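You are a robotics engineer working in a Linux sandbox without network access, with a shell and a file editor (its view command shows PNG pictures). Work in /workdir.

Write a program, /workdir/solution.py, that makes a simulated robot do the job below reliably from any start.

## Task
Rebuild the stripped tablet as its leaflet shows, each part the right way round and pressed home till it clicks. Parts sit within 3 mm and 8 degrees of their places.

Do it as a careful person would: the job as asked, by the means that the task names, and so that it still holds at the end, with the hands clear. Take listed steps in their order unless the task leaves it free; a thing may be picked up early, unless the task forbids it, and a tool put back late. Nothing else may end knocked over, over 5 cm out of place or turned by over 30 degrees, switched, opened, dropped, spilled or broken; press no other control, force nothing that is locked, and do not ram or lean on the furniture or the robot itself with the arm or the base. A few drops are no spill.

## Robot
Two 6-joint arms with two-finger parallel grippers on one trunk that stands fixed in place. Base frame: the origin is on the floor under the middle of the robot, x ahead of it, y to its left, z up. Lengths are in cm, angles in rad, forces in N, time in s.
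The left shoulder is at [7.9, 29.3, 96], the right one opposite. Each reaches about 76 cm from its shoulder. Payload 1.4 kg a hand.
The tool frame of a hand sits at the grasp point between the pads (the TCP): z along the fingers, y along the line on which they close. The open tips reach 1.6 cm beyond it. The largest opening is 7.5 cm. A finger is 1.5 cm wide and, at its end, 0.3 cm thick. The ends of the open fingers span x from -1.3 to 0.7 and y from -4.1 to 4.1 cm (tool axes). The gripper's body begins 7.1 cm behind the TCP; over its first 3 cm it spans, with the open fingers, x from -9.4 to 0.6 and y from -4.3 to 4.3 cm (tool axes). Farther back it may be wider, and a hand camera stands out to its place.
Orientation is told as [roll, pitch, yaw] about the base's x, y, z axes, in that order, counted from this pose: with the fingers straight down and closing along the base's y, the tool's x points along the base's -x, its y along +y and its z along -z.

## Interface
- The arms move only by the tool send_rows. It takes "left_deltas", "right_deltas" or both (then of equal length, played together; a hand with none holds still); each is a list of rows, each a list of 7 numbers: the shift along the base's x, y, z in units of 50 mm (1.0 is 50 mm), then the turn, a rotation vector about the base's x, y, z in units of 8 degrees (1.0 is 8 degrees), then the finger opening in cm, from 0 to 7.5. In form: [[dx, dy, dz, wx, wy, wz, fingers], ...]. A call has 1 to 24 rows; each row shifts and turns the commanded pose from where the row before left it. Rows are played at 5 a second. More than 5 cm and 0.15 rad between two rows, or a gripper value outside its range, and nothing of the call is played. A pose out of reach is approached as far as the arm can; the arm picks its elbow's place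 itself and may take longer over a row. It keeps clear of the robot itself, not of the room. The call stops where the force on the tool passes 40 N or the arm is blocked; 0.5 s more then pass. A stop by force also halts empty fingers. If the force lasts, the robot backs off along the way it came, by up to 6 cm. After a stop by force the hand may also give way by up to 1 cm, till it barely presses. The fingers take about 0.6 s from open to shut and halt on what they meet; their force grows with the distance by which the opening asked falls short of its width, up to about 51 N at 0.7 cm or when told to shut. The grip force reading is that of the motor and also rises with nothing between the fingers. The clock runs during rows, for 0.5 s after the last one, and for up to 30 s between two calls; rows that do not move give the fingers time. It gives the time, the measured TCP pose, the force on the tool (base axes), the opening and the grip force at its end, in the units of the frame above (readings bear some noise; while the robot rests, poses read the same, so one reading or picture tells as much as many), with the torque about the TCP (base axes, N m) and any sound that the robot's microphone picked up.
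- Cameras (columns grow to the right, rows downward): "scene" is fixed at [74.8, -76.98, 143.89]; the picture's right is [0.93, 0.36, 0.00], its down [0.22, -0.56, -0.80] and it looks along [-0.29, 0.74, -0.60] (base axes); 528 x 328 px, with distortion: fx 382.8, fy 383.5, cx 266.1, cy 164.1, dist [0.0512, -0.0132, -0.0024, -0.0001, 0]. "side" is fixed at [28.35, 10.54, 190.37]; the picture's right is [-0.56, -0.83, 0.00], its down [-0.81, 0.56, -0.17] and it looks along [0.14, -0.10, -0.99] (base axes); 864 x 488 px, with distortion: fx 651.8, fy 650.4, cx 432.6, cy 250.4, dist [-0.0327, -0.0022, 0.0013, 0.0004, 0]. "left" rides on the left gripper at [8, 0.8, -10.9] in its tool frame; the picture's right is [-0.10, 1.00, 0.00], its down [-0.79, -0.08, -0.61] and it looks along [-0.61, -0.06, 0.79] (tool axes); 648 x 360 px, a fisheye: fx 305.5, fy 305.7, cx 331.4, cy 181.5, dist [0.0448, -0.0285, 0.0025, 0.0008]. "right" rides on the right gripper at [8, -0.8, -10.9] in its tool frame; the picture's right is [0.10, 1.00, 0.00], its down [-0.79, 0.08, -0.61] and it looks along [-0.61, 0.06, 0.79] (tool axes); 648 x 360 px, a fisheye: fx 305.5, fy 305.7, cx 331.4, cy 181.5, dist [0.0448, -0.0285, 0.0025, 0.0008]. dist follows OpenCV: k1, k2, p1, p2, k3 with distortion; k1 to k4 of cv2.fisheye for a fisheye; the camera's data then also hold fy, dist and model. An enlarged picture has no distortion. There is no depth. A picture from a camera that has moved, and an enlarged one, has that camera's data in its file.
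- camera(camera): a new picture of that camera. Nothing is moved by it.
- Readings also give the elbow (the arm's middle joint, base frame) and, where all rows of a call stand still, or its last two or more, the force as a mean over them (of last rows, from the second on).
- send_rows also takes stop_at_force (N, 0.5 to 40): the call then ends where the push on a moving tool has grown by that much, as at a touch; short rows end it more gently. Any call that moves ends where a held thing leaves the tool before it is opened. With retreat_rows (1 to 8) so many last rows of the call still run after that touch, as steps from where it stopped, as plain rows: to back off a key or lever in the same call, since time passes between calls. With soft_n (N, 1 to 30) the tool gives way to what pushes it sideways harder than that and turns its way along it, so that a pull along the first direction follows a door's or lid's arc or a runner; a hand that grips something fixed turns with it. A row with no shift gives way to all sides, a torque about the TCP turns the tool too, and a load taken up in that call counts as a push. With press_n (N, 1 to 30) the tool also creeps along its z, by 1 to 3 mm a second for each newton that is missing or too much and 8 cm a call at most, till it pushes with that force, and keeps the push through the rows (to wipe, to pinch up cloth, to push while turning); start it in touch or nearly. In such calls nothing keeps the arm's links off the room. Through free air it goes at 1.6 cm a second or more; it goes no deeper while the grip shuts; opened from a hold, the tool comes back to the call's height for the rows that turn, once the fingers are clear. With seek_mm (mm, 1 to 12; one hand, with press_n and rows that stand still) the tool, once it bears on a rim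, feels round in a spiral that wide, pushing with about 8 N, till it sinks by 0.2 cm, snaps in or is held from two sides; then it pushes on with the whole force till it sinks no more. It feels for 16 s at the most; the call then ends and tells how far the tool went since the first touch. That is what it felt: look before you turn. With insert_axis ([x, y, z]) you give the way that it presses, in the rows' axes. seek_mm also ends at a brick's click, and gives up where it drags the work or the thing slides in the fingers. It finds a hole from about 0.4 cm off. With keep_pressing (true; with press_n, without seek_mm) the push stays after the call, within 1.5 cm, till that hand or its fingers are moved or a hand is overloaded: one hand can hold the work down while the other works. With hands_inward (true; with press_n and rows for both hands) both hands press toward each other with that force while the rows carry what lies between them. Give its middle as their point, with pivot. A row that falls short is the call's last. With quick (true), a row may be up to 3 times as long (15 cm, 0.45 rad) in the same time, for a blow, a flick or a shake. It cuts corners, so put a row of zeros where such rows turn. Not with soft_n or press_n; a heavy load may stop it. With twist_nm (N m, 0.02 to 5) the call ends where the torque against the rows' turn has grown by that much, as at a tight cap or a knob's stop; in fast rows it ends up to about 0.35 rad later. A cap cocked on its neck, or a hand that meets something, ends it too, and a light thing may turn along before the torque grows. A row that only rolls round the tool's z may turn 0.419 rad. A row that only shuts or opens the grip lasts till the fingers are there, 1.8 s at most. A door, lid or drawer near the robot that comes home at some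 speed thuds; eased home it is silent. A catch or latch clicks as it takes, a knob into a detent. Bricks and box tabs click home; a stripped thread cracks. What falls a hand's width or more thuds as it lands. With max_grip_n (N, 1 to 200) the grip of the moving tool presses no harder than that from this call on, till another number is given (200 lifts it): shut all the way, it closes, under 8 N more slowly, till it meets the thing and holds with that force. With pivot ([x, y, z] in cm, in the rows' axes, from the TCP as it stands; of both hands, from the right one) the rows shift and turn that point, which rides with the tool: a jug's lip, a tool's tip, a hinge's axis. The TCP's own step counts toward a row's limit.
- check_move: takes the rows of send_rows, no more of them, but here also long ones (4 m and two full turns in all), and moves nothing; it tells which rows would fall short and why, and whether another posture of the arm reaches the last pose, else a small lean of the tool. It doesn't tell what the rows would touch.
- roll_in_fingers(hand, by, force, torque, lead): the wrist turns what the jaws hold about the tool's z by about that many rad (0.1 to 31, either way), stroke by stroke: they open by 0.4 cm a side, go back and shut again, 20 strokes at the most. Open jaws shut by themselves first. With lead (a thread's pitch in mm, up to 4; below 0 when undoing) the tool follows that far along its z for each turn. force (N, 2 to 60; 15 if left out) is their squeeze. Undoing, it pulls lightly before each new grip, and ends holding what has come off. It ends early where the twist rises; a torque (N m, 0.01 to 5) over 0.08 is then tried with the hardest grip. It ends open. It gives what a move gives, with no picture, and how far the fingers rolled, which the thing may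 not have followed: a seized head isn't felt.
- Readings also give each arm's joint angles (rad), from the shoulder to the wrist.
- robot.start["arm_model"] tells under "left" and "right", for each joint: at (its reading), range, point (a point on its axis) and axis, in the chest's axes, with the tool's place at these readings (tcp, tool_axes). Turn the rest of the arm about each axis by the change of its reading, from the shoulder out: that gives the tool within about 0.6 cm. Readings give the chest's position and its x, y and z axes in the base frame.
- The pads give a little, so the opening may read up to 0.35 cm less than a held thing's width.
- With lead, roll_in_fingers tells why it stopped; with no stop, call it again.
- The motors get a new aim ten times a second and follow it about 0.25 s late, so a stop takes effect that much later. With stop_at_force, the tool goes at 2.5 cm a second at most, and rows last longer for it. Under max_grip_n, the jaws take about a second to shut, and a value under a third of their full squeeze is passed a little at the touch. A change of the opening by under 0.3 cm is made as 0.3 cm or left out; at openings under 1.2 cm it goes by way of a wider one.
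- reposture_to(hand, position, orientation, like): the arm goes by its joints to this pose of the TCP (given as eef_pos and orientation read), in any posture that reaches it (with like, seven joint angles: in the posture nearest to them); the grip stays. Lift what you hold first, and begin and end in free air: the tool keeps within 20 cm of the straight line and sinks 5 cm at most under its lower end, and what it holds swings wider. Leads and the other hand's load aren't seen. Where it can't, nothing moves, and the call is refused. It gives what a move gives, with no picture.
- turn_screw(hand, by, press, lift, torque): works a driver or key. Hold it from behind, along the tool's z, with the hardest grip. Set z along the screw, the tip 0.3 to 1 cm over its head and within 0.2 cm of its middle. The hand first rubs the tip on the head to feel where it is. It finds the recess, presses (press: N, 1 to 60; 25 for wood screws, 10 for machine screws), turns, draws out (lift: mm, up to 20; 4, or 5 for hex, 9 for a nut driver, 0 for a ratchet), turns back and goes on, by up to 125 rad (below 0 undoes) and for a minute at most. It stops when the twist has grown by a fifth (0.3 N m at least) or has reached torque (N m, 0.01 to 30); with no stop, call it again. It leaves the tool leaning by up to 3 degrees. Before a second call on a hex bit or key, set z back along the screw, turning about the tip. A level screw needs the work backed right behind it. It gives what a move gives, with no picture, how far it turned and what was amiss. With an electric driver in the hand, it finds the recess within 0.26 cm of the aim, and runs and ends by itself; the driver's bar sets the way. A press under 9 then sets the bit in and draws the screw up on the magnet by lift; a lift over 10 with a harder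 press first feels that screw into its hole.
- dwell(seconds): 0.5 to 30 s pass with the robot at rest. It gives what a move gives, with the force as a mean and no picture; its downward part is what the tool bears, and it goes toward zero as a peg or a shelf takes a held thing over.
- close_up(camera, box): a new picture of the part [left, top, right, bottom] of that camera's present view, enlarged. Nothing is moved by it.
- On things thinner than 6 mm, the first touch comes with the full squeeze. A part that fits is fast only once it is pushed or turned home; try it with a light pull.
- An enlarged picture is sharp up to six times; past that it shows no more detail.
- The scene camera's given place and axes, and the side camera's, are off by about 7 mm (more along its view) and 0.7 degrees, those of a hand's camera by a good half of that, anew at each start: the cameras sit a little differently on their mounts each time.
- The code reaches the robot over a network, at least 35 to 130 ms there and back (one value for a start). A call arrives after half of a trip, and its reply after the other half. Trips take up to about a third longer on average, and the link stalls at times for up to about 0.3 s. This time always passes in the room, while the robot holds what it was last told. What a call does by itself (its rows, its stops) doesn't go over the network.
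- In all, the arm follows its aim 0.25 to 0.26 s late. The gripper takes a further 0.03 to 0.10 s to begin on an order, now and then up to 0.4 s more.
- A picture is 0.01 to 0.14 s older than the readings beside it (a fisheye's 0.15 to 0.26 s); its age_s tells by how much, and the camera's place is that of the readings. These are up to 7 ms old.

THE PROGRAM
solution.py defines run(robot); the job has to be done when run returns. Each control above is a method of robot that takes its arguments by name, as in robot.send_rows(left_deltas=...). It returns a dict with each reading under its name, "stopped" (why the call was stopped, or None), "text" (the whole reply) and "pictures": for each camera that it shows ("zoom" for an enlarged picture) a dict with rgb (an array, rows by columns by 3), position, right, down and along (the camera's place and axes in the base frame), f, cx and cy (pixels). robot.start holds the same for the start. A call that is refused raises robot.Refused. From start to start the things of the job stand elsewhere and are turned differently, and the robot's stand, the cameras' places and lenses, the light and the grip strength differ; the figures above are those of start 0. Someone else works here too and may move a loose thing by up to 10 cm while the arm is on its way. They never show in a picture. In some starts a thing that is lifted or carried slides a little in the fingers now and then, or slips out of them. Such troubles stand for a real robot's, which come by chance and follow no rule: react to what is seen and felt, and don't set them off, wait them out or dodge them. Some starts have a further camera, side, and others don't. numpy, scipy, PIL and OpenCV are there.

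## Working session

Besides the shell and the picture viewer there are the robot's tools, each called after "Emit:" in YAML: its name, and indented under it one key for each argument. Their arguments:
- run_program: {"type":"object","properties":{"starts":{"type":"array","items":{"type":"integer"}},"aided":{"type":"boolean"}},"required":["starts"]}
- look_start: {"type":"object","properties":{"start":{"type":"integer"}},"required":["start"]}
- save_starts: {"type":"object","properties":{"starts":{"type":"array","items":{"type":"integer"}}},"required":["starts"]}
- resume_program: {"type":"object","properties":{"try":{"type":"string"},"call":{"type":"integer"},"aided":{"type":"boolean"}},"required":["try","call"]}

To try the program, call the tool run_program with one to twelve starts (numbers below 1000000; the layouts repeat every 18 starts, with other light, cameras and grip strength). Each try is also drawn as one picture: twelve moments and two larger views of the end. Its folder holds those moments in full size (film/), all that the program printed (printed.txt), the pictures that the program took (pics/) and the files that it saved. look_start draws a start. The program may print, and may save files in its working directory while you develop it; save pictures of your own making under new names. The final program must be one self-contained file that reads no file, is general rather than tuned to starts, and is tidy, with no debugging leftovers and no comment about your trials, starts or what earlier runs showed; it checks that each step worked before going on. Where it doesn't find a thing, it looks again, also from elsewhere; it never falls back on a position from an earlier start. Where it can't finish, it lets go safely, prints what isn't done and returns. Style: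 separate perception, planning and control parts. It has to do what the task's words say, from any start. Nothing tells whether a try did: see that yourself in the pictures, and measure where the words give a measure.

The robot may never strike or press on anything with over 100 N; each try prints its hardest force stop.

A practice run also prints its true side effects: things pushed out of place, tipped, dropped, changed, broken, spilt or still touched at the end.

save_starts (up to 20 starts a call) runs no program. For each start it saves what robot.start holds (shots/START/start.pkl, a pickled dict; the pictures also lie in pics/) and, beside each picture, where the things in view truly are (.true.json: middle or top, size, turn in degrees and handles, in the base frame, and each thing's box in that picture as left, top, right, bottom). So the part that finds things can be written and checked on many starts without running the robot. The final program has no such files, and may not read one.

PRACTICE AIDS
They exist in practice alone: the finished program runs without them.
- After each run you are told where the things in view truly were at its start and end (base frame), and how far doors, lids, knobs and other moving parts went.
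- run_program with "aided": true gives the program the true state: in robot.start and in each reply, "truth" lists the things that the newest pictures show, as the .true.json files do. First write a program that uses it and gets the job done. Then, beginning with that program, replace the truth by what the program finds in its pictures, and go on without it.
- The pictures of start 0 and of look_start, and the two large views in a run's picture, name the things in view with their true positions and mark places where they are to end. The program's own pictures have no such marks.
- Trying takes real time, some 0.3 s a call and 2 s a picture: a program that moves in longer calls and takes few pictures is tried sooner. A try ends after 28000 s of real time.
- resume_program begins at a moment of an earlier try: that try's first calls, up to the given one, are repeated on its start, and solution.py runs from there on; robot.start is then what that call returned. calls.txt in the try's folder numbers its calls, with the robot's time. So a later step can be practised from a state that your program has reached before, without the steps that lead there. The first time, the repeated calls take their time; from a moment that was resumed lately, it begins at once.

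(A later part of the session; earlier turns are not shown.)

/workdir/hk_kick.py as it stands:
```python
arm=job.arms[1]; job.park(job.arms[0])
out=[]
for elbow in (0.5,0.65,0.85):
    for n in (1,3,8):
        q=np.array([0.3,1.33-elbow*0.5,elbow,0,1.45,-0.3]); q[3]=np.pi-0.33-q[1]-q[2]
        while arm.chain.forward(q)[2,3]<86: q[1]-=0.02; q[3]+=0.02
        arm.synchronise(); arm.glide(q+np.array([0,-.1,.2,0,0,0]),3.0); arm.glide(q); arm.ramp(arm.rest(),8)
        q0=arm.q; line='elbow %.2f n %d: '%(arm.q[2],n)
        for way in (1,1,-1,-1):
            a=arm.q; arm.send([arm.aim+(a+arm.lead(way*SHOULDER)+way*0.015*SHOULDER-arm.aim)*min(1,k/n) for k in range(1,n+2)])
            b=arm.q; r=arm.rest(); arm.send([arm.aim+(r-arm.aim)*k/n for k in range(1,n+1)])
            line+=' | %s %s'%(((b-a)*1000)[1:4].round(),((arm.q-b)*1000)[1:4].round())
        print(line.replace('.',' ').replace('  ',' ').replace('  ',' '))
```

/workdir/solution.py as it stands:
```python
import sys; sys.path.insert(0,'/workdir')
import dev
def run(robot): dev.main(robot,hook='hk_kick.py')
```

```bash
cd /workdir; ls; wc -l src/*; cat build.py; cat ed.py
```

```text
__pycache__
a.out
alltrue.txt
am.py
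an1.py
an10.py
an11.py
an2.py
an3.py
an4.py
an5.py
an6.py
an7.py
an8.py
an9.py
b.out
ba.py
build.py
cal1.py
cal2.py
common.py
core.py
dev.py
devlib.py
e1.py
e10.py
e11.py
e12.py
e13.py
e14.py
e15.py
e16.py
e17.py
e18.py
e19.py
e2.py
e20.py
e21.py
e22.py
e23.py
e24.py
e25.py
e26.py
e27.py
e28.py
e29.py
e3.py
e30.py
e31.py
e32.py
e33.py
e4.py
e5.py
e6.py
e7.py
e8.py
e9.py
ed.py
exp_pick1.py
final_028.py
geo.py
hb.out
hb.pkl
hb.py
hb2.py
hb3.py
hb4.py
hk_drop.py
hk_kick.py
hk_opts.py
layouts.pkl
lg.py
mont.py
pics
plt.py
runs
shots
show.py
sm.py
solution.py
src
src_020
src_022
src_026
src_027
src_029
src_031
start0
t1.py
t10.py
t11.py
t12.py
t13.py
t14.py
t15.py
t16.py
t17.py
t18.py
t19.py
t2.py
t20.py
t21.py
t22.py
t23.py
t24.py
t25.py
t26.py
t27.py
t28.py
t3.py
t30.py
t31.py
t32.py
t33.py
t34.py
t35.py
t36.py
t37.py
t38.py
t39.py
t4.py
t40.py
t41.py
t42.py
t43.py
t44.py
t45.py
t46.pkl
t46.py
t47.py
t48.py
t49.py
t5.py
t50.py
t51.py
t52.py
t53.py
t6.py
t7.py
t8.py
t9.py
v
vt.py
xlib.py
   115 src/00_head.py
   284 src/10_catalogue.py
   495 src/20_vision.py
   296 src/25_scene.py
    87 src/30_kinematics.py
   332 src/35_planner.py
   237 src/40_arm.py
   447 src/50_skills.py
   411 src/60_job.py
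  2704 total
"""python build.py            -> core.py (with DEV lines)
python build.py final      -> also solution.py (self-contained)
python build.py dev "k=v"  -> also solution.py stub calling dev.main(robot, k=v)"""
import glob,sys,re
src=''.join(open(f).read() for f in sorted(glob.glob('/workdir/src/*.py')))
open('/workdir/core.py','w').write(src.rstrip()+'\n')
if len(sys.argv)>1 and sys.argv[1]=='final':
    out='\n'.join(l for l in src.split('\n') if not l.endswith('# DEV'))
    out=re.sub(r'\n+(# =====+\n# \w)',r'\n\n\n\1',out).rstrip()+'\n'
    compile(out,'solution.py','exec'); open('/workdir/solution.py','w').write(out); print(len(out.split('\n')),'lines')
if len(sys.argv)>1 and sys.argv[1]=='dev':
    open('/workdir/solution.py','w').write("import sys; sys.path.insert(0,'/workdir')\nimport dev\ndef run(robot): dev.main(robot,%s)\n"%(sys.argv[2] if len(sys.argv)>2 else ''))
def sub(name,old,new,count=1):
    import glob
    p=glob.glob('/workdir/src/%s*.py'%name)[0]; s=open(p).read()
    assert s.count(old)>=1,('MISSING',name,old[:70])
    assert count!=1 or s.count(old)==1,('AMBIGUOUS',name,old[:70])
    open(p,'w').write(s.replace(old,new))
def between(name,start,end,new):
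    import glob
    p=glob.glob('/workdir/src/%s*.py'%name)[0]; s=open(p).read()
    i=s.index(start); j=s.index(end,i+1) if end else len(s)
    open(p,'w').write(s[:i]+new+s[j:])
```

```bash
cd /workdir; python build.py dev "noside={46:True,69:True}"; cat solution.py; cat dev.py | head -80; cat sm.py
```

```text
import sys; sys.path.insert(0,'/workdir')
import dev
def run(robot): dev.main(robot,noside={46:True,69:True})
import core,pickle,time,os,traceback,shutil
from core import *
np.set_printoptions(precision=3,suppress=True,linewidth=200)
N=[0]; SPY=[None]; T0=time.time()
NAMES={'tablet main board':'main board','tablet socket board':'socket board','large shield can':'large can','small shield can':'small can','copper heat sink':'heat sink','tablet ribbon':'ribbon','vibration motor':'motor','tablet speaker':'speaker','tablet battery':'battery'}
def log(*a):
    s=SPY[0]
    with open('log.txt','a') as f: print('%4d %6.1f'%(s.n,s.clock) if s else '',*a,file=f)
def trace(tag,arm,picture,group,context,result):
    if not hasattr(picture,'n'):
        N[0]+=1; picture.n=N[0]
    key={id(m):k for k,m in MODELS.items()}
    os.makedirs('tr',exist_ok=True)
    f='tr/%04d.pkl'%picture.n
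    if not os.path.exists(f):
        pickle.dump(dict(jpg=cv2.imencode('.jpg',picture.rgb.astype(np.uint8),[1,90,cv2.IMWRITE_JPEG_SAMPLING_FACTOR,cv2.IMWRITE_JPEG_SAMPLING_FACTOR_444])[1],f=picture.f,c=picture.c,lens=picture.lens,dist=picture.dist,told=picture.told,mount=arm.mount if arm else None,width=arm.width if arm else None,side=arm.side if arm else None,q=arm.q if arm else None),open(f,'wb'))
    pickle.dump((tag,[(key[id(m)],T) for m,T in group],[(key[id(m)],T) for m,T in context],result.score),open(f,'ab'))
    log('        #%d %s %.2f %d'%(picture.n,tag,result.score,result.count))
def motion(arm,before,aims):
    with open('arm.pkl','ab') as f: pickle.dump((SPY[0].n,arm.side,before,np.array(aims),arm.q,arm.play.copy(),arm.width),f)
def report(job,thing,home):
    s=SPY[0]; txt=str(unstep(inv(home)@thing.pose))
    c=[t for t in s.truth or [] if NAMES.get(t['name'],t['name']).split()[-1] in thing.kind and np.hypot(*(np.array(t['centre'][:2])-home[:2,3]))<2]
    return txt+' '+' '.join('TRUE %s %s yaw %s tilt %s z %s'%(t['name'],t['centre'],t['yaw'],t['tilt'],t['foot_top_z']) for t in c)
def truth(thing):
    t={k:v for x in SPY[0].truth or [] for k in ('cover','shell') for v in [x] if k in x['name']}
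    return ' '.join('%s %s %s %s %s'%(k,v['centre'],v['yaw'],v['tilt'],v['foot_top_z']) for k,v in t.items())
class Spy:
    """counts calls, keeps last truth"""
    def __init__(s,robot): s.r=robot; s.n=0; s.truth=robot.start.get('truth'); s.start=robot.start; s.Refused=robot.Refused; s.clock=0; s.pics=0; SPY[0]=s
    def __getattr__(s,name):
        f=getattr(s.r,name)
        def g(**k):
            s.n+=1; s.pics+=name in('close_up','camera')
            r=f(**k); s.truth=r.get('truth') or s.truth; s.clock=float(r['text'].split('clock:')[1].split()[0]) if 'clock:' in r['text'] else s.clock; s.last=r
            if r.get('stopped'): log('   STOPPED',name,r['stopped'])
            return r
        return g
class P(pickle.Pickler):
    def persistent_id(s,o):
        if isinstance(o,Spy): return 'spy'
        if isinstance(o,Model): return next(k for k,m in MODELS.items() if m is o)
class U(pickle.Unpickler):
    def find_class(s,m,n): return Job if n=='Dropper' else super().find_class(m,n)
    def persistent_load(s,k): return SPY[0] if k=='spy' else MODELS[k]
def checkpoint(job,name):
    os.makedirs('ck',exist_ok=True); s=SPY[0]
    with open('ck/%d.pkl'%s.n,'wb') as f: P(f).dump((job,s.n,N[0]))
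    log('CHECKPOINT',s.n,name,'pics %d real %.0fs cpu %.0fs'%(s.pics,time.time()-T0,time.process_time()))
def main(robot,only=None,resume=None,noside=False,hook=None):
    """only: indexes of SEATS to do; resume: (run, call)"""
    robot=Spy(robot); core.TRACE=trace; core.MOTION=motion; core.LOG=log; core.REPORT=report; core.TRUTH=truth; core.CHECKPOINT=checkpoint
    shutil.copy('/workdir/core.py','core_used.txt')
    num=int(os.getcwd().split('start')[-1].split('/')[0]) if 'start' in os.getcwd() else -1
    only,resume,noside,hook=(v.get(num) if isinstance(v,dict) else v for v in (only,resume,noside,hook))
    if noside: robot.start['pictures'].pop('side',None)
    try:
        if resume:
            job,robot.n,N[0]=U(open('/workdir/runs/%s/ck/%d.pkl'%resume,'rb')).load()
        else: job=Job(robot)
        if only is not None: job.left=[s for k,s in enumerate(SEATS) if k in only and s in job.left]
        if hook: exec(open('/workdir/'+hook).read(),dict(globals(),job=job,robot=robot))
        else: job.run()
    except Exception:
        log(traceback.format_exc()); print(traceback.format_exc()[-400:])
    print('calls %d pics %d clock %.0f real %.0f cpu %.0f'%(robot.n,robot.pics,robot.clock,time.time()-T0,time.process_time()))
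"""sm.py RUN...: one line per part: seconds, legs, landings, presses, last force, setbacks"""
import sys,re,glob
for pat in sys.argv[1:]:
  for d in sorted(glob.glob(f'/workdir/runs/{pat}*')):
    try: L=open(d+'/log.txt').read().split('\n')
    except FileNotFoundError: continue
    out=[];cur=None;t0=0
    for l in L:
        m=re.match(r'\s*(\d+)\s+([\d.]+)\s+(.*)',l)
        if not m: continue
        n,t,x=int(m[1]),float(m[2]),m[3]
        if '== fit' in x or '== clear' in x or cur is None:
            cur=dict(name='survey' if cur is None else 'clear' if 'clear' in x else re.search(r'== fit (.*?) pics',x)[1],n=n,t=t if cur else 0,legs=0,land=0,press=0,f=0,sb=[],done=False); out.append(cur)
        cur['t1']=t
        cur['legs']+=x.startswith('route'); cur['land']+=x.startswith('landed')
        if x.startswith('pushed'):
            f=int(x.split()[1]); cur['press']+=f<=cur['f'] or not cur['f']; cur['f']=f; cur['lag']=x.split()[3]
        if x.startswith('SETBACK'): cur['sb'].append(re.sub(r'stopped in row \d+ \(\w+ hand\): |the |; .*|\(.*','',x[8:])[:28])
        if x.startswith('SLID'): cur['sb'].append('slid')
        if x.startswith('JUMP'): cur['sb'].append('J')
        if x.startswith('HEARD') and 'snap' not in x: cur['sb'].append(x[13:25].upper())
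        cur['done']|=x.startswith('DONE')
    print(d.split('/')[-1],'; '.join('%s@%d %ds%s%s%s f%d%s'%(''.join(w[:4] for w in c['name'].split()),c['n'],c['t1']-c['t'],' L%d'%c['legs']*(c['legs']>1),' l%d'%c['land']*(c['land']>c['legs']+1),' P%d'%c['press']*(c['press']>1),c['f'],' ['+','.join('%s%s'%(s,'*%d'%c['sb'].count(s)*(c['sb'].count(s)>1)) for s in dict.fromkeys(c['sb']))+']' if c['sb'] else '') for c in out if c['t1']>c['t'] or c['legs']).replace(' f0',''))
```

```bash
cd /workdir; cat src/50_skills.py
```

```text
Tolerance = namedtuple("Tolerance", "along across height tilt yaw")     # across is the way the fingers close
WIDE_VIEW = [150, 0, 510, 220]
PARKING = 26, 48, 96            # x, distance from the middle, z


class Skills:
    """What the hands can do with a thing, each under the eye of their cameras."""

    def __init__(self, robot):
        self.scene, self.ear = Scene(), Ear()
        self.arms = [Arm(robot, side, self.ear) for side in ("left", "right")]
        self.planner = Planner(self.scene, self.arms)
        self.errand = None      # the arm that set out last, and the hand's pose that it made for

    @property
    def shell(self):
        return self.scene.bases["shell"].anchor

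    def other(self, arm):
        return self.arms[arm is self.arms[0]]

    # -- getting about

    def park(self, arm):
        x, y, z = PARKING
        y *= np.sign(arm.chain.points[0, 1])
        arm.synchronise()
        above = lifted(arm.tool, np.clip(86 - arm.tool[2, 3], 0, 8))
        arm.travel(arm.chain.solve(above), arm.chain.solve(pose((x, y, z), leaning(np.sign(y) * 0.7, 0))))
        arm.parked = True

    def load(self, arm):
        return next((thing for thing in self.scene.things if thing.holder is arm), None)

    def cruising_height(self, arm, here, hand, anchor):
        """How high the fingertips must be for the hand and its load to pass over all between two poses."""
        load = self.load(arm)
        body = [BULK, *(BLADE + (0, side * (max(arm.width, arm.opening) / 2 + 0.5), 0) for side in (-1, 1))]
        body = np.vstack(body + ([apply(load.local, load.model.skin[::3])] if load else []))
        start, end = (arm.belief.joints(lifted(T, 3), anchor) for T in (here, hand))
        height = MAT_TOP + 1.0
        for q in np.linspace(start, end, int(np.abs(end - start).max() / 0.06 + apart(here, hand) / 3) + 2):
            T = arm.belief.hand(q, anchor)
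            points = apply(T, body)
            height = max(height, T[2, 3] + (self.scene.ceiling(points, 2.2) - points[:, 2]).max())
        return height + (1.3 + 0.06 * load.model.radius if load else 2.5)

    def surface(self, arm, anchor):
        """Raise the fingertips over whatever lies between them."""
        tips = arm.hand(anchor)[None, :3, 3]
        depth = self.scene.ceiling(tips, 0.5)[0] + 0.3 - tips[0, 2]
        if depth > 0:
            arm.sink(-depth - 0.4)

    def go(self, arm, hand, anchor, opening, alone=True):
        """Take the hand to a pose, low over whatever is on the way."""
        self.errand = arm, hand
        if alone and not self.other(arm).parked:
            self.park(self.other(arm))
        arm.synchronise()
        if abs(opening - arm.opening) > 0.3:
            self.surface(arm, anchor)
        arm.opening = opening
        here, arm.parked = arm.hand(anchor), False
        if apart(here, hand) > 2.5 or angle_between(here, hand) > 0.3:
            height = self.cruising_height(arm, here, hand, anchor)
            ends = [lifted(T, max(0, height - T[2, 3])) for T in (here, hand)]
            arm.travel(*(arm.belief.joints(T, anchor) for T in ends), 2.8 if self.load(arm) else 4.0)
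            if hand[2, 3] > height - 0.3:
                return
        elif hand[2, 3] > here[2, 3] + 1:
            return arm.travel(*(arm.belief.joints(T, anchor) for T in (lifted(here, hand[2, 3] - here[2, 3]), hand)))
        self.glide(arm, hand, anchor)

    def glide(self, arm, hand, anchor):
        tool = arm.belief.tool(hand, anchor)
        if arm.chain.inverse(tool)[1] < 0.3:
            raise Setback("out of reach")
        arm.glide(arm.chain.solve(tool))

    def servo(self, arm, anchor, look, target, point, tolerance, hover=0.0, tries=14):
        """Look and step till a point of the hand (in its own frame) is where target() wants it.
        With `hover` it ends that much higher, on the arc along which the shoulder will lower it."""
        gain, last = np.ones(6), np.zeros(6)
        for count in range(tries + 1):
            look()
            tool = arm.belief.tool(target(), anchor, q=arm.q)
            if arm.chain.inverse(tool)[1] < 0.3:
                raise Setback("out of reach")
            goal, lever = arm.chain.solve(tool), arm.lever(anchor, point)
            spin = arm.chain.jacobian(arm.q)[3:]
            if np.linalg.norm(np.r_[lever[:2], 8 * spin] @ (goal - arm.q)) > (2.8 if hover else 1.2):
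                raise Setback("the work is not where it was")
            across = unit(arm.tool[:3, 1] * (1, 1, 0))
            weights = np.vstack([np.cross(across, (0, 0, 1)) @ lever / tolerance.along, across @ lever / tolerance.across,
                                 spin[:2] / tolerance.tilt, spin[2] / tolerance.yaw])
            if hover:
                weights -= np.outer(weights[:, 1], lever[2] / lever[2, 1])
            error, excess = weights @ (goal - arm.q), lever[2] @ (arm.q - goal) - hover
            LOG("      servo", (error * (tolerance.along, tolerance.across, tolerance.tilt, tolerance.tilt, tolerance.yaw)).round(3), "z %.2f" % excess, "|e| %.1f" % np.linalg.norm(error))  # DEV
            level = abs(excess) < tolerance.height * (1 + 0.04 * count)
            if count == tries and hover and np.linalg.norm(error) > 4:
                raise Setback("the hand can't be steered to its place")
            if np.linalg.norm(error) < 1.2 + 0.05 * count and level or count == tries:
                return
            steps, wrist = np.zeros(6), weights[:, 3:]
            steps[3:] = np.linalg.solve(wrist.T @ wrist + 100 * np.eye(3), wrist.T @ error)
            strayed = abs(excess) > 1.5 or abs(goal[2] - arm.q[2]) > 0.05
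            if np.linalg.norm(error - weights @ steps) > 0.9 + 0.04 * count or strayed:
                goal[1] += hover / lever[2, 1]
                arm.glide(goal)
                gain, last = np.ones(6), np.zeros(6)
                if np.abs(arm.q - goal).max() > 0.08:
                    raise Setback("the hand has met something")
            elif not level:
                sunk = arm.sink(excess)
                if hover and excess > 0.5 and sunk < 0.2 * excess:
                    raise Setback("the hand has met something")
            else:
                stuck = (steps * last > 0) & (np.abs(steps) > 0.6 * np.abs(last))
                gain, last = np.where(stuck, np.minimum(1.6 * gain, 3.0), 1.0), steps
                arm.nudge(steps + np.clip((gain - 1) * steps, -0.005, 0.005))

    # -- looking

    def view(self, arm, anchor, reach, skip=(), box=CLOSE_VIEW, limit=2.5):
        """Take a picture and tell the arm where it is. Returns the picture and whether the anchor showed.
        A surprise is looked at twice, as the arm may have been swaying. If it stays and is beyond
        the limit, it is the anchor that has moved."""
        jumps = []
        while len(jumps) < 2:
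            picture = arm.picture(box)
            sighting = self.scene.sight(arm, picture, anchor, skip, reach)
            if sighting is None:
                return picture, False
            (hand, covariance), believed = sighting, arm.hand(anchor)
            jumps.append((hand - believed)[:2, 3])
            jump, doubt = np.linalg.norm(jumps[-1]), arm.belief.doubt(arm.q, anchor)[:2].max()
            if jump < 3 * doubt:
                break
            LOG("   JUMP", unstep(inv(believed) @ hand), "doubt %.2f" % doubt)  # DEV
            arm.dwell(0.7)
        else:
            sway = np.linalg.norm(jumps[1] - jumps[0])
            covariance = covariance + np.diag(np.repeat([sway, sway / 25], 3) ** 2)
            jump = max(0, jump - 2 * sway)
            anchor.jolt(jump)
        if arm.belief.knows(anchor) and jump + 8 * abs(yaw_of(hand @ inv(believed))) > limit * (1 + doubt):
            self.scene.move_anchor(anchor, believed @ inv(hand) @ anchor.pose, 1.0)
            raise Setback("the shell or a tray has moved")
        arm.belief.note(arm.q, anchor, hand, covariance)
        return picture, True

    def observe(self, arm, thing, reach=3.0, sure=False):
        """Take a picture and update where a lying thing is, and the hand with it. Returns how well it showed.
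        One that doesn't show is looked for, unless it is sure to be where it was."""
        picture, grounded = self.view(arm, thing.anchor, reach, [thing])
        score, local, firm = self.scene.track(arm, picture, thing, grounded)
        if score < 0.6 and not sure:
            thing.lost = True
            found = self.scene.hunt(picture, arm.camera(thing.anchor), thing, thing.pose[:3, 3],
                                    max(4.0, 0.7 * reach), score < 0.45)
            if found and found[0][0] > max(0.55, score + 0.1):
                thing.rest(thing.anchor, found[0][1], False)
                score, local, firm = self.scene.track(arm, picture, thing, grounded)
            if score < 0.45:
                raise Setback(f"the {thing.kind} is not where it was")
        if score > 0.45:
            thing.local, thing.firm, thing.lost = local, firm, False
            self.check_way(arm, picture, thing)
        return score

    def inspect(self, arm, thing):
        """Take a picture and update where the hand is, and a held thing in it."""
        self.check_grip(arm, thing)
        picture, _ = self.view(arm, thing.anchor, 4.0 * (thing.kind != "cover"))
        result = self.scene.measure(arm, picture, thing, thing.grasped, (0.08, 0.08, 0.02, 0.02, 0.02, 0.04), 0.2)
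        if result.score < 0.6 or misfit(thing.model, result.pose, thing.grasped) > 0.12:
            loose = self.scene.measure(arm, picture, thing, thing.grasped, (0.5, 0.5, 0.15, 0.15, 0.15, 0.1), 0.9)
            if loose.score > max(0.45, result.score + 0.03):
                LOG("   SLID", unstep(inv(thing.grasped) @ loose.pose))  # DEV
                result, thing.grasped = loose, loose.pose
        if result.score > 0.45:
            thing.local = result.pose
            self.check_way(arm, picture, thing)

    def watch(self, arm, thing):
        """Update where the cover is, which hides the shell from the hand above it, by the other hand's view."""
        eye = self.other(arm)
        if eye.parked:
            self.go(eye, self.planner.post(eye), self.shell, OPEN, alone=False)
            eye.relax()
        picture, _ = self.view(eye, self.shell, 3.0)

        def best_fit(guesses):
            return max((self.scene.measure(eye, picture, thing, inv(self.shell.pose) @ T, (1, 1, 0.5, 0.05, 0.05, 0.05), slack)
                        for T in guesses for slack in (0.4, 1.5)), key=lambda r: r.score)

        result = best_fit([thing.pose])
        if result.score < 0.55:
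            yaws = yaw_of(thing.pose) + np.linspace(-0.2, 0.2, 5)
            found = search(picture, eye.camera(self.shell), [(thing.model, np.eye(4))], thing.pose[:3, 3], 8, yaws, 3)
            result = best_fit([thing.pose] + [T for _, T in found])
        if result.score < 0.4:
            raise Setback(f"the {thing.kind} does not show")
        if thing.holder:
            noise = np.diag(np.repeat([0.01, 0.001], 3) ** 2)
            arm.belief.note(arm.q, self.shell, self.shell.pose @ result.pose @ inv(thing.local), noise)
        else:
            thing.local = result.pose
        LOG("   watch", unstep(result.pose), TRUTH(thing))  # DEV
        self.check_way(eye, picture, thing)
        return result.score

    def check_way(self, arm, picture, thing):
        """Turn a thing's pose half round if its print keeps showing that way."""
        if thing.kind in SYMMETRY or thing.toppled:
            return
        vote = way_round(picture, thing.model, inv(arm.camera(thing.anchor)) @ thing.pose)
        thing.doubts = thing.doubts + 1 if vote < -0.15 else 0
        LOG("   WAY %.2f" % vote, thing.kind) if vote < 0.1 else 0  # DEV
        if thing.doubts >= 3:
            thing.local = thing.grasped = thing.local @ flat(0, 0, 0, np.pi)
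            thing.doubts = 0
            raise Setback(f"the {thing.kind} is the other way round")

    def check_grip(self, arm, thing):
        if abs(arm.width - thing.width) > 0.3:
            arm.fingers(0)
        if arm.width < min(HANDLING[thing.kind].size or thing.model.size[:2]) - 0.55:
            thing.rest(thing.anchor, levelled(thing.pose, MAT_TOP), False)
            thing.lost = True
            raise Setback(f"the {thing.kind} is not in the fingers")

    def look_at(self, point, anchor, distance, box=CLOSE_VIEW, **choice):
        """Take a hand to where it sees a point. Returns the arm, its picture and whether the anchor showed."""
        vantage = self.planner.vantage(point, anchor, distance, **choice)
        if vantage is None:
            raise Setback("nowhere to look from")
        arm, hand = vantage
        self.go(arm, hand, anchor, OPEN)
        return arm, *self.view(arm, anchor, 11.0, box=box)

    # -- handling

    def pick(self, hold, thing):
        """Close the fingers on a thing, and find how it sits in them."""
        arm, grip, anchor, model = hold.arm, hold.grip, thing.anchor, thing.model
        planned = hold.pose @ grip.hand
        hover, gap = thing.top - apply(planned, BLADE[:4])[:, 2].min() + 0.5, (hold.opening - grip.width) / 2
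        middle = np.array([-FINGER_END / 2, 0, 0])

        def target():
            swing = turn((0, 0, yaw_of(thing.pose @ inv(hold.pose))))
            return pose(apply(thing.pose @ inv(hold.pose), planned[:3, 3]), swing @ planned[:3, :3])

        def look(reach=3.0):
            self.observe(arm, thing, reach)
            if misfit(model, thing.pose, hold.pose) > 2.0 or tilt_of(thing.pose @ inv(hold.pose)) > 0.22:
                raise Setback(f"the {thing.kind} has moved")

        self.go(arm, lifted(target(), hover + 3), anchor, hold.opening)
        look(11.0)
        now = self.planner.hold(arm, thing, grip, thing.pose, anchor, True)
        if now is None or now.cost > hold.cost + 3:
            raise Setback(f"the {thing.kind} can't be taken as planned")
        self.glide(arm, lifted(target(), hover), anchor)
        tilt, along = min(0.06, 0.15 / grip.width), 0.12 if thing.kind == "motor" else 0.2
        self.servo(arm, anchor, look, target, middle, Tolerance(along, min(0.2, 0.4 * gap), 0.3, tilt, 0.04), hover)
        excess, tips = arm.hand(anchor)[2, 3] - target()[2, 3], fingertips(target(), hold.opening)
        if (self.scene.ground(tips, [thing]) - tips[:, 2]).max() > -0.08:
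            arm.sink(excess + 0.35, True)     # a thin part on flat ground is taken with the tips on that ground
        else:
            arm.sink(excess)
            self.servo(arm, anchor, look, lambda: lifted(target(), -0.09), middle,
                       Tolerance(1.6 * along, 0.25, 0.2, 2 * tilt, 0.08), tries=5)
        self.close(arm, thing, hold)
        arm.sink(-0.9)
        self.check_grip(arm, thing)

    def close(self, arm, thing, hold):
        arm.fingers(0, max_grip_n=40 if thing.kind == "cover" else 22)
        try:
            if abs(arm.width - hold.grip.width + 0.1) > 0.4:
                raise Setback(f"the fingers missed the {thing.kind}")
            hand = arm.hand(thing.anchor)
            across = unit(hand[:3, 1] * (1, 1, 0))
            centred = pose(across * (across @ (hand[:3, 3] - thing.pose[:3, 3]))) @ thing.pose
            thing.rest(thing.anchor, centred, thing.firm)
            self.observe(arm, thing, sure=True)
        except Setback:
            arm.fingers(hold.opening)
            arm.sink(-1.5)
            raise
        thing.local = thing.grasped = inv(arm.hand(thing.anchor)) @ thing.pose
        thing.holder, thing.width = arm, arm.width
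        LOG("   closed w %.2f" % arm.width, "tips at", inv(thing.local)[:3, 3])  # DEV

    def place(self, hold, thing, anchor, allowed, watched=False):
        """Put a held thing down at the hold's pose, with no corner farther off than allowed."""
        arm, model = hold.arm, thing.model
        thing.anchor, floor = anchor, apply(hold.pose, model.corners)[:, 2].min()
        tips = fingertips(hold.pose @ inv(thing.local), arm.width)
        drop = np.clip((self.scene.ground(tips) - tips[:, 2]).max(), 0, 0.5)    # the fingertips land first by so much
        goal, hover = lifted(hold.pose, drop), 0.5 + 0.03 * model.radius
        tolerance = Tolerance(0.45 * allowed, 0.45 * allowed, 0.22, min(0.05, max(0.2, 0.4 * allowed) / model.radius),
                              0.4 * allowed / model.radius)

        def target():
            return goal @ inv(thing.local)

        def gap():
            return apply(thing.pose, model.corners)[:, 2].min() - floor - drop

        def look():
            self.watch(arm, thing) if watched else self.inspect(arm, thing)

        if watched:
            self.inspect(arm, thing)
        doubt = arm.belief.doubt(arm.belief.joints(target(), anchor), anchor)[2]
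        self.go(arm, lifted(target(), hover + (4.5 if watched else min(2.5, 1.2 + 3 * doubt))), anchor, 0.0)
        look()
        self.glide(arm, lifted(target(), hover), anchor)
        for leniency in (1, 1.1, 1.2, 1.3, 4):
            self.servo(arm, anchor, look, target, thing.local[:3, 3], tolerance, hover)
            for _ in range(3):
                arm.sink(gap() + 0.13 + 1.5 * arm.belief.doubt(arm.q, anchor)[2], True)
                look()
                LOG("   landed", unstep(inv(goal) @ thing.pose), "gap %.2f drop %.2f" % (gap(), drop))  # DEV
                if gap() < 0.13:
                    break
            if misfit(model, thing.pose, goal) < allowed * leniency:
                break
            arm.sink(gap() - hover)
        else:
            raise Setback(f"the {thing.kind} could not be laid in its place")
        T = levelled(thing.pose, floor)
        arm.fingers(hold.opening)
        thing.rest(anchor, T, thing.kind != "cover")
        anchor.jolt(0.1)
        arm.sink(HANDLING[thing.kind].tips - model.high[2] - 0.9)
        self.watch(arm, thing) if watched else self.observe(arm, thing)
        LOG("   lies", unstep(inv(levelled(goal, floor)) @ thing.pose))  # DEV
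        return arm

    def turn_back(self, thing, hold, hand, anchor):
        """Take a toppled part, turn the hand to a pose low over the mat and let it go there."""
        arm = hold.arm
        self.pick(hold, thing)
        thing.anchor = anchor
        self.go(arm, lifted(hand, 2.5), anchor, 0.0)
        self.inspect(arm, thing)
        self.glide(arm, lifted(hand, 0.8), anchor)
        arm.sink(1.0, True)
        self.check_grip(arm, thing)
        thing.rest(anchor, thing.pose, False)
        thing.lost = True
        arm.fingers(arm.width + 1.5)
        arm.sink(-2.5)

    def touch(self, poke, thing, point, look, precision):
        """Set closed fingers lightly on a point of a thing."""
        arm, anchor = poke.arm, thing.anchor
        offset = pose(-point()) @ poke.hand

        def target():
            return pose(point()) @ offset

        near = apart(arm.hand(anchor), target()) < 2.5
        if near:
            self.surface(arm, anchor)
            arm.fingers(0)
        self.go(arm, lifted(target(), 0.8 if near else 3.0), anchor, 0.0)
        if not near:
            look()
            self.glide(arm, lifted(target(), 0.8), anchor)
        self.servo(arm, anchor, look, target, poke.tip, Tolerance(precision, precision, 0.45, 0.1, 0.2), 0.8)
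        arm.sink(arm.hand(anchor)[2, 3] - target()[2, 3] + 0.35, True)
        return -arm.lever(anchor, poke.tip)[2] / STIFFNESS      # the aim's offset for each newton downwards

    def press(self, thing, spot, forces, prefer):
        """Push a thing down at a spot in short, ever firmer strokes till it clicks."""
        def point():
            return apply(thing.pose, (*spot, thing.model.height(np.array([spot], float))[0]))

        def look():
            self.view(poke.arm, thing.anchor, 3.0)

        poke = self.planner.poke(thing, point(), max(forces), prefer)
        if poke is None:
            raise Setback(f"the {thing.kind} is out of reach")
        arm, clicks = poke.arm, self.ear.clicks
        newton = self.touch(poke, thing, point, look, min(0.3, 0.15 * thing.model.size[:2].min()))
        base = arm.q + arm.lead(SHOULDER)
        arm.ramp(base + 5 * newton, 2)
        for force in forces:
            if self.ear.clicks > clicks:
                break
            aims = [base + share * newton for share in (0.5 * force, force, force, force, 0.5 * force, 5)]
            arm.send(aims, quick=True)
            LOG("   pushed", force, "lag %.1f" % np.linalg.norm(arm.chain.forward(aims[1])[:3, 3] - arm.tool[:3, 3]), "tip", apply(inv(thing.pose) @ arm.hand(thing.anchor), poke.tip))  # DEV
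        arm.ramp(arm.rest(), 2)
        arm.sink(-1.2)
        thing.anchor.jolt(0.4)
        return arm

    def slide(self, thing, choices, shift, force, look):
        """Move a thing along under a fingertip, set on the handiest spot of the first
        choice that has any within reach. Returns the arm and how far the fingertip went."""
        for spots in choices:
            spots = np.c_[spots, thing.model.height(np.array(spots, float))]
            pokes = [(self.planner.poke(thing, apply(thing.pose, spot), force, shift=shift), spot) for spot in spots]
            poke, spot = min(pokes, key=lambda item: item[0].cost if item[0] else np.inf)
            if poke:
                break
        else:
            raise Setback(f"the {thing.kind} is out of reach")
        arm, anchor = poke.arm, thing.anchor
        LOG("   slide", thing.kind, arm.side, "spot", spot, "shift", shift, "pitch %.0f" % np.degrees(tilt_of(poke.hand @ pose(rot=DOWN))))  # DEV
        newton = self.touch(poke, thing, lambda: apply(thing.pose, spot), lambda: look(arm), 0.35)
        start = arm.hand(anchor)
        goal = arm.belief.joints(pose(shift) @ start, anchor)
        drag = 0.5 * unit(shift) @ arm.lever(anchor, poke.tip) / STIFFNESS      # against the friction on the ground
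        arm.ramp(arm.q + arm.lead(SHOULDER) + force * newton, 3)
        arm.glide(goal, 0.6, force * (newton + drag))
        for _ in range(3):
            went = (apply(arm.hand(anchor), poke.tip) - apply(start, poke.tip))
            LOG("   went", went, "hand turned", rotvec(arm.hand(anchor)[:3, :3] @ start[:3, :3].T), "lag", arm.aim - arm.q)  # DEV
            if np.linalg.norm(shift - went) < 0.8:
                break
            arm.ramp(arm.aim + goal - arm.q, 4)
        went = (apply(arm.hand(anchor), poke.tip) - apply(start, poke.tip)) * (1, 1, 0)
        arm.ramp(arm.rest(), 2)
        arm.sink(-2.0)
        return arm, went

    def drag(self, thing, shift):
        """Slide a loose thing to where it can be taken."""
        grid = np.array(list(itertools.product((-1, 0, 1), repeat=2)))
        choices = [np.unique(grid * np.maximum(thing.model.size[:2] / 2 - inset, 0), axis=0) for inset in (1.3, 0.55)]
        arm, went = self.slide(thing, choices, shift, 6, lambda arm: self.observe(arm, thing))
        thing.rest(thing.anchor, pose(went) @ thing.pose, False)
        thing.shifts += 1
        self.observe(arm, thing)
        LOG("   dragged to", thing.pose[:3, 3], "yaw %.0f tilt %.0f" % (np.degrees(yaw_of(thing.pose)), np.degrees(tilt_of(thing.pose))))  # DEV
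```

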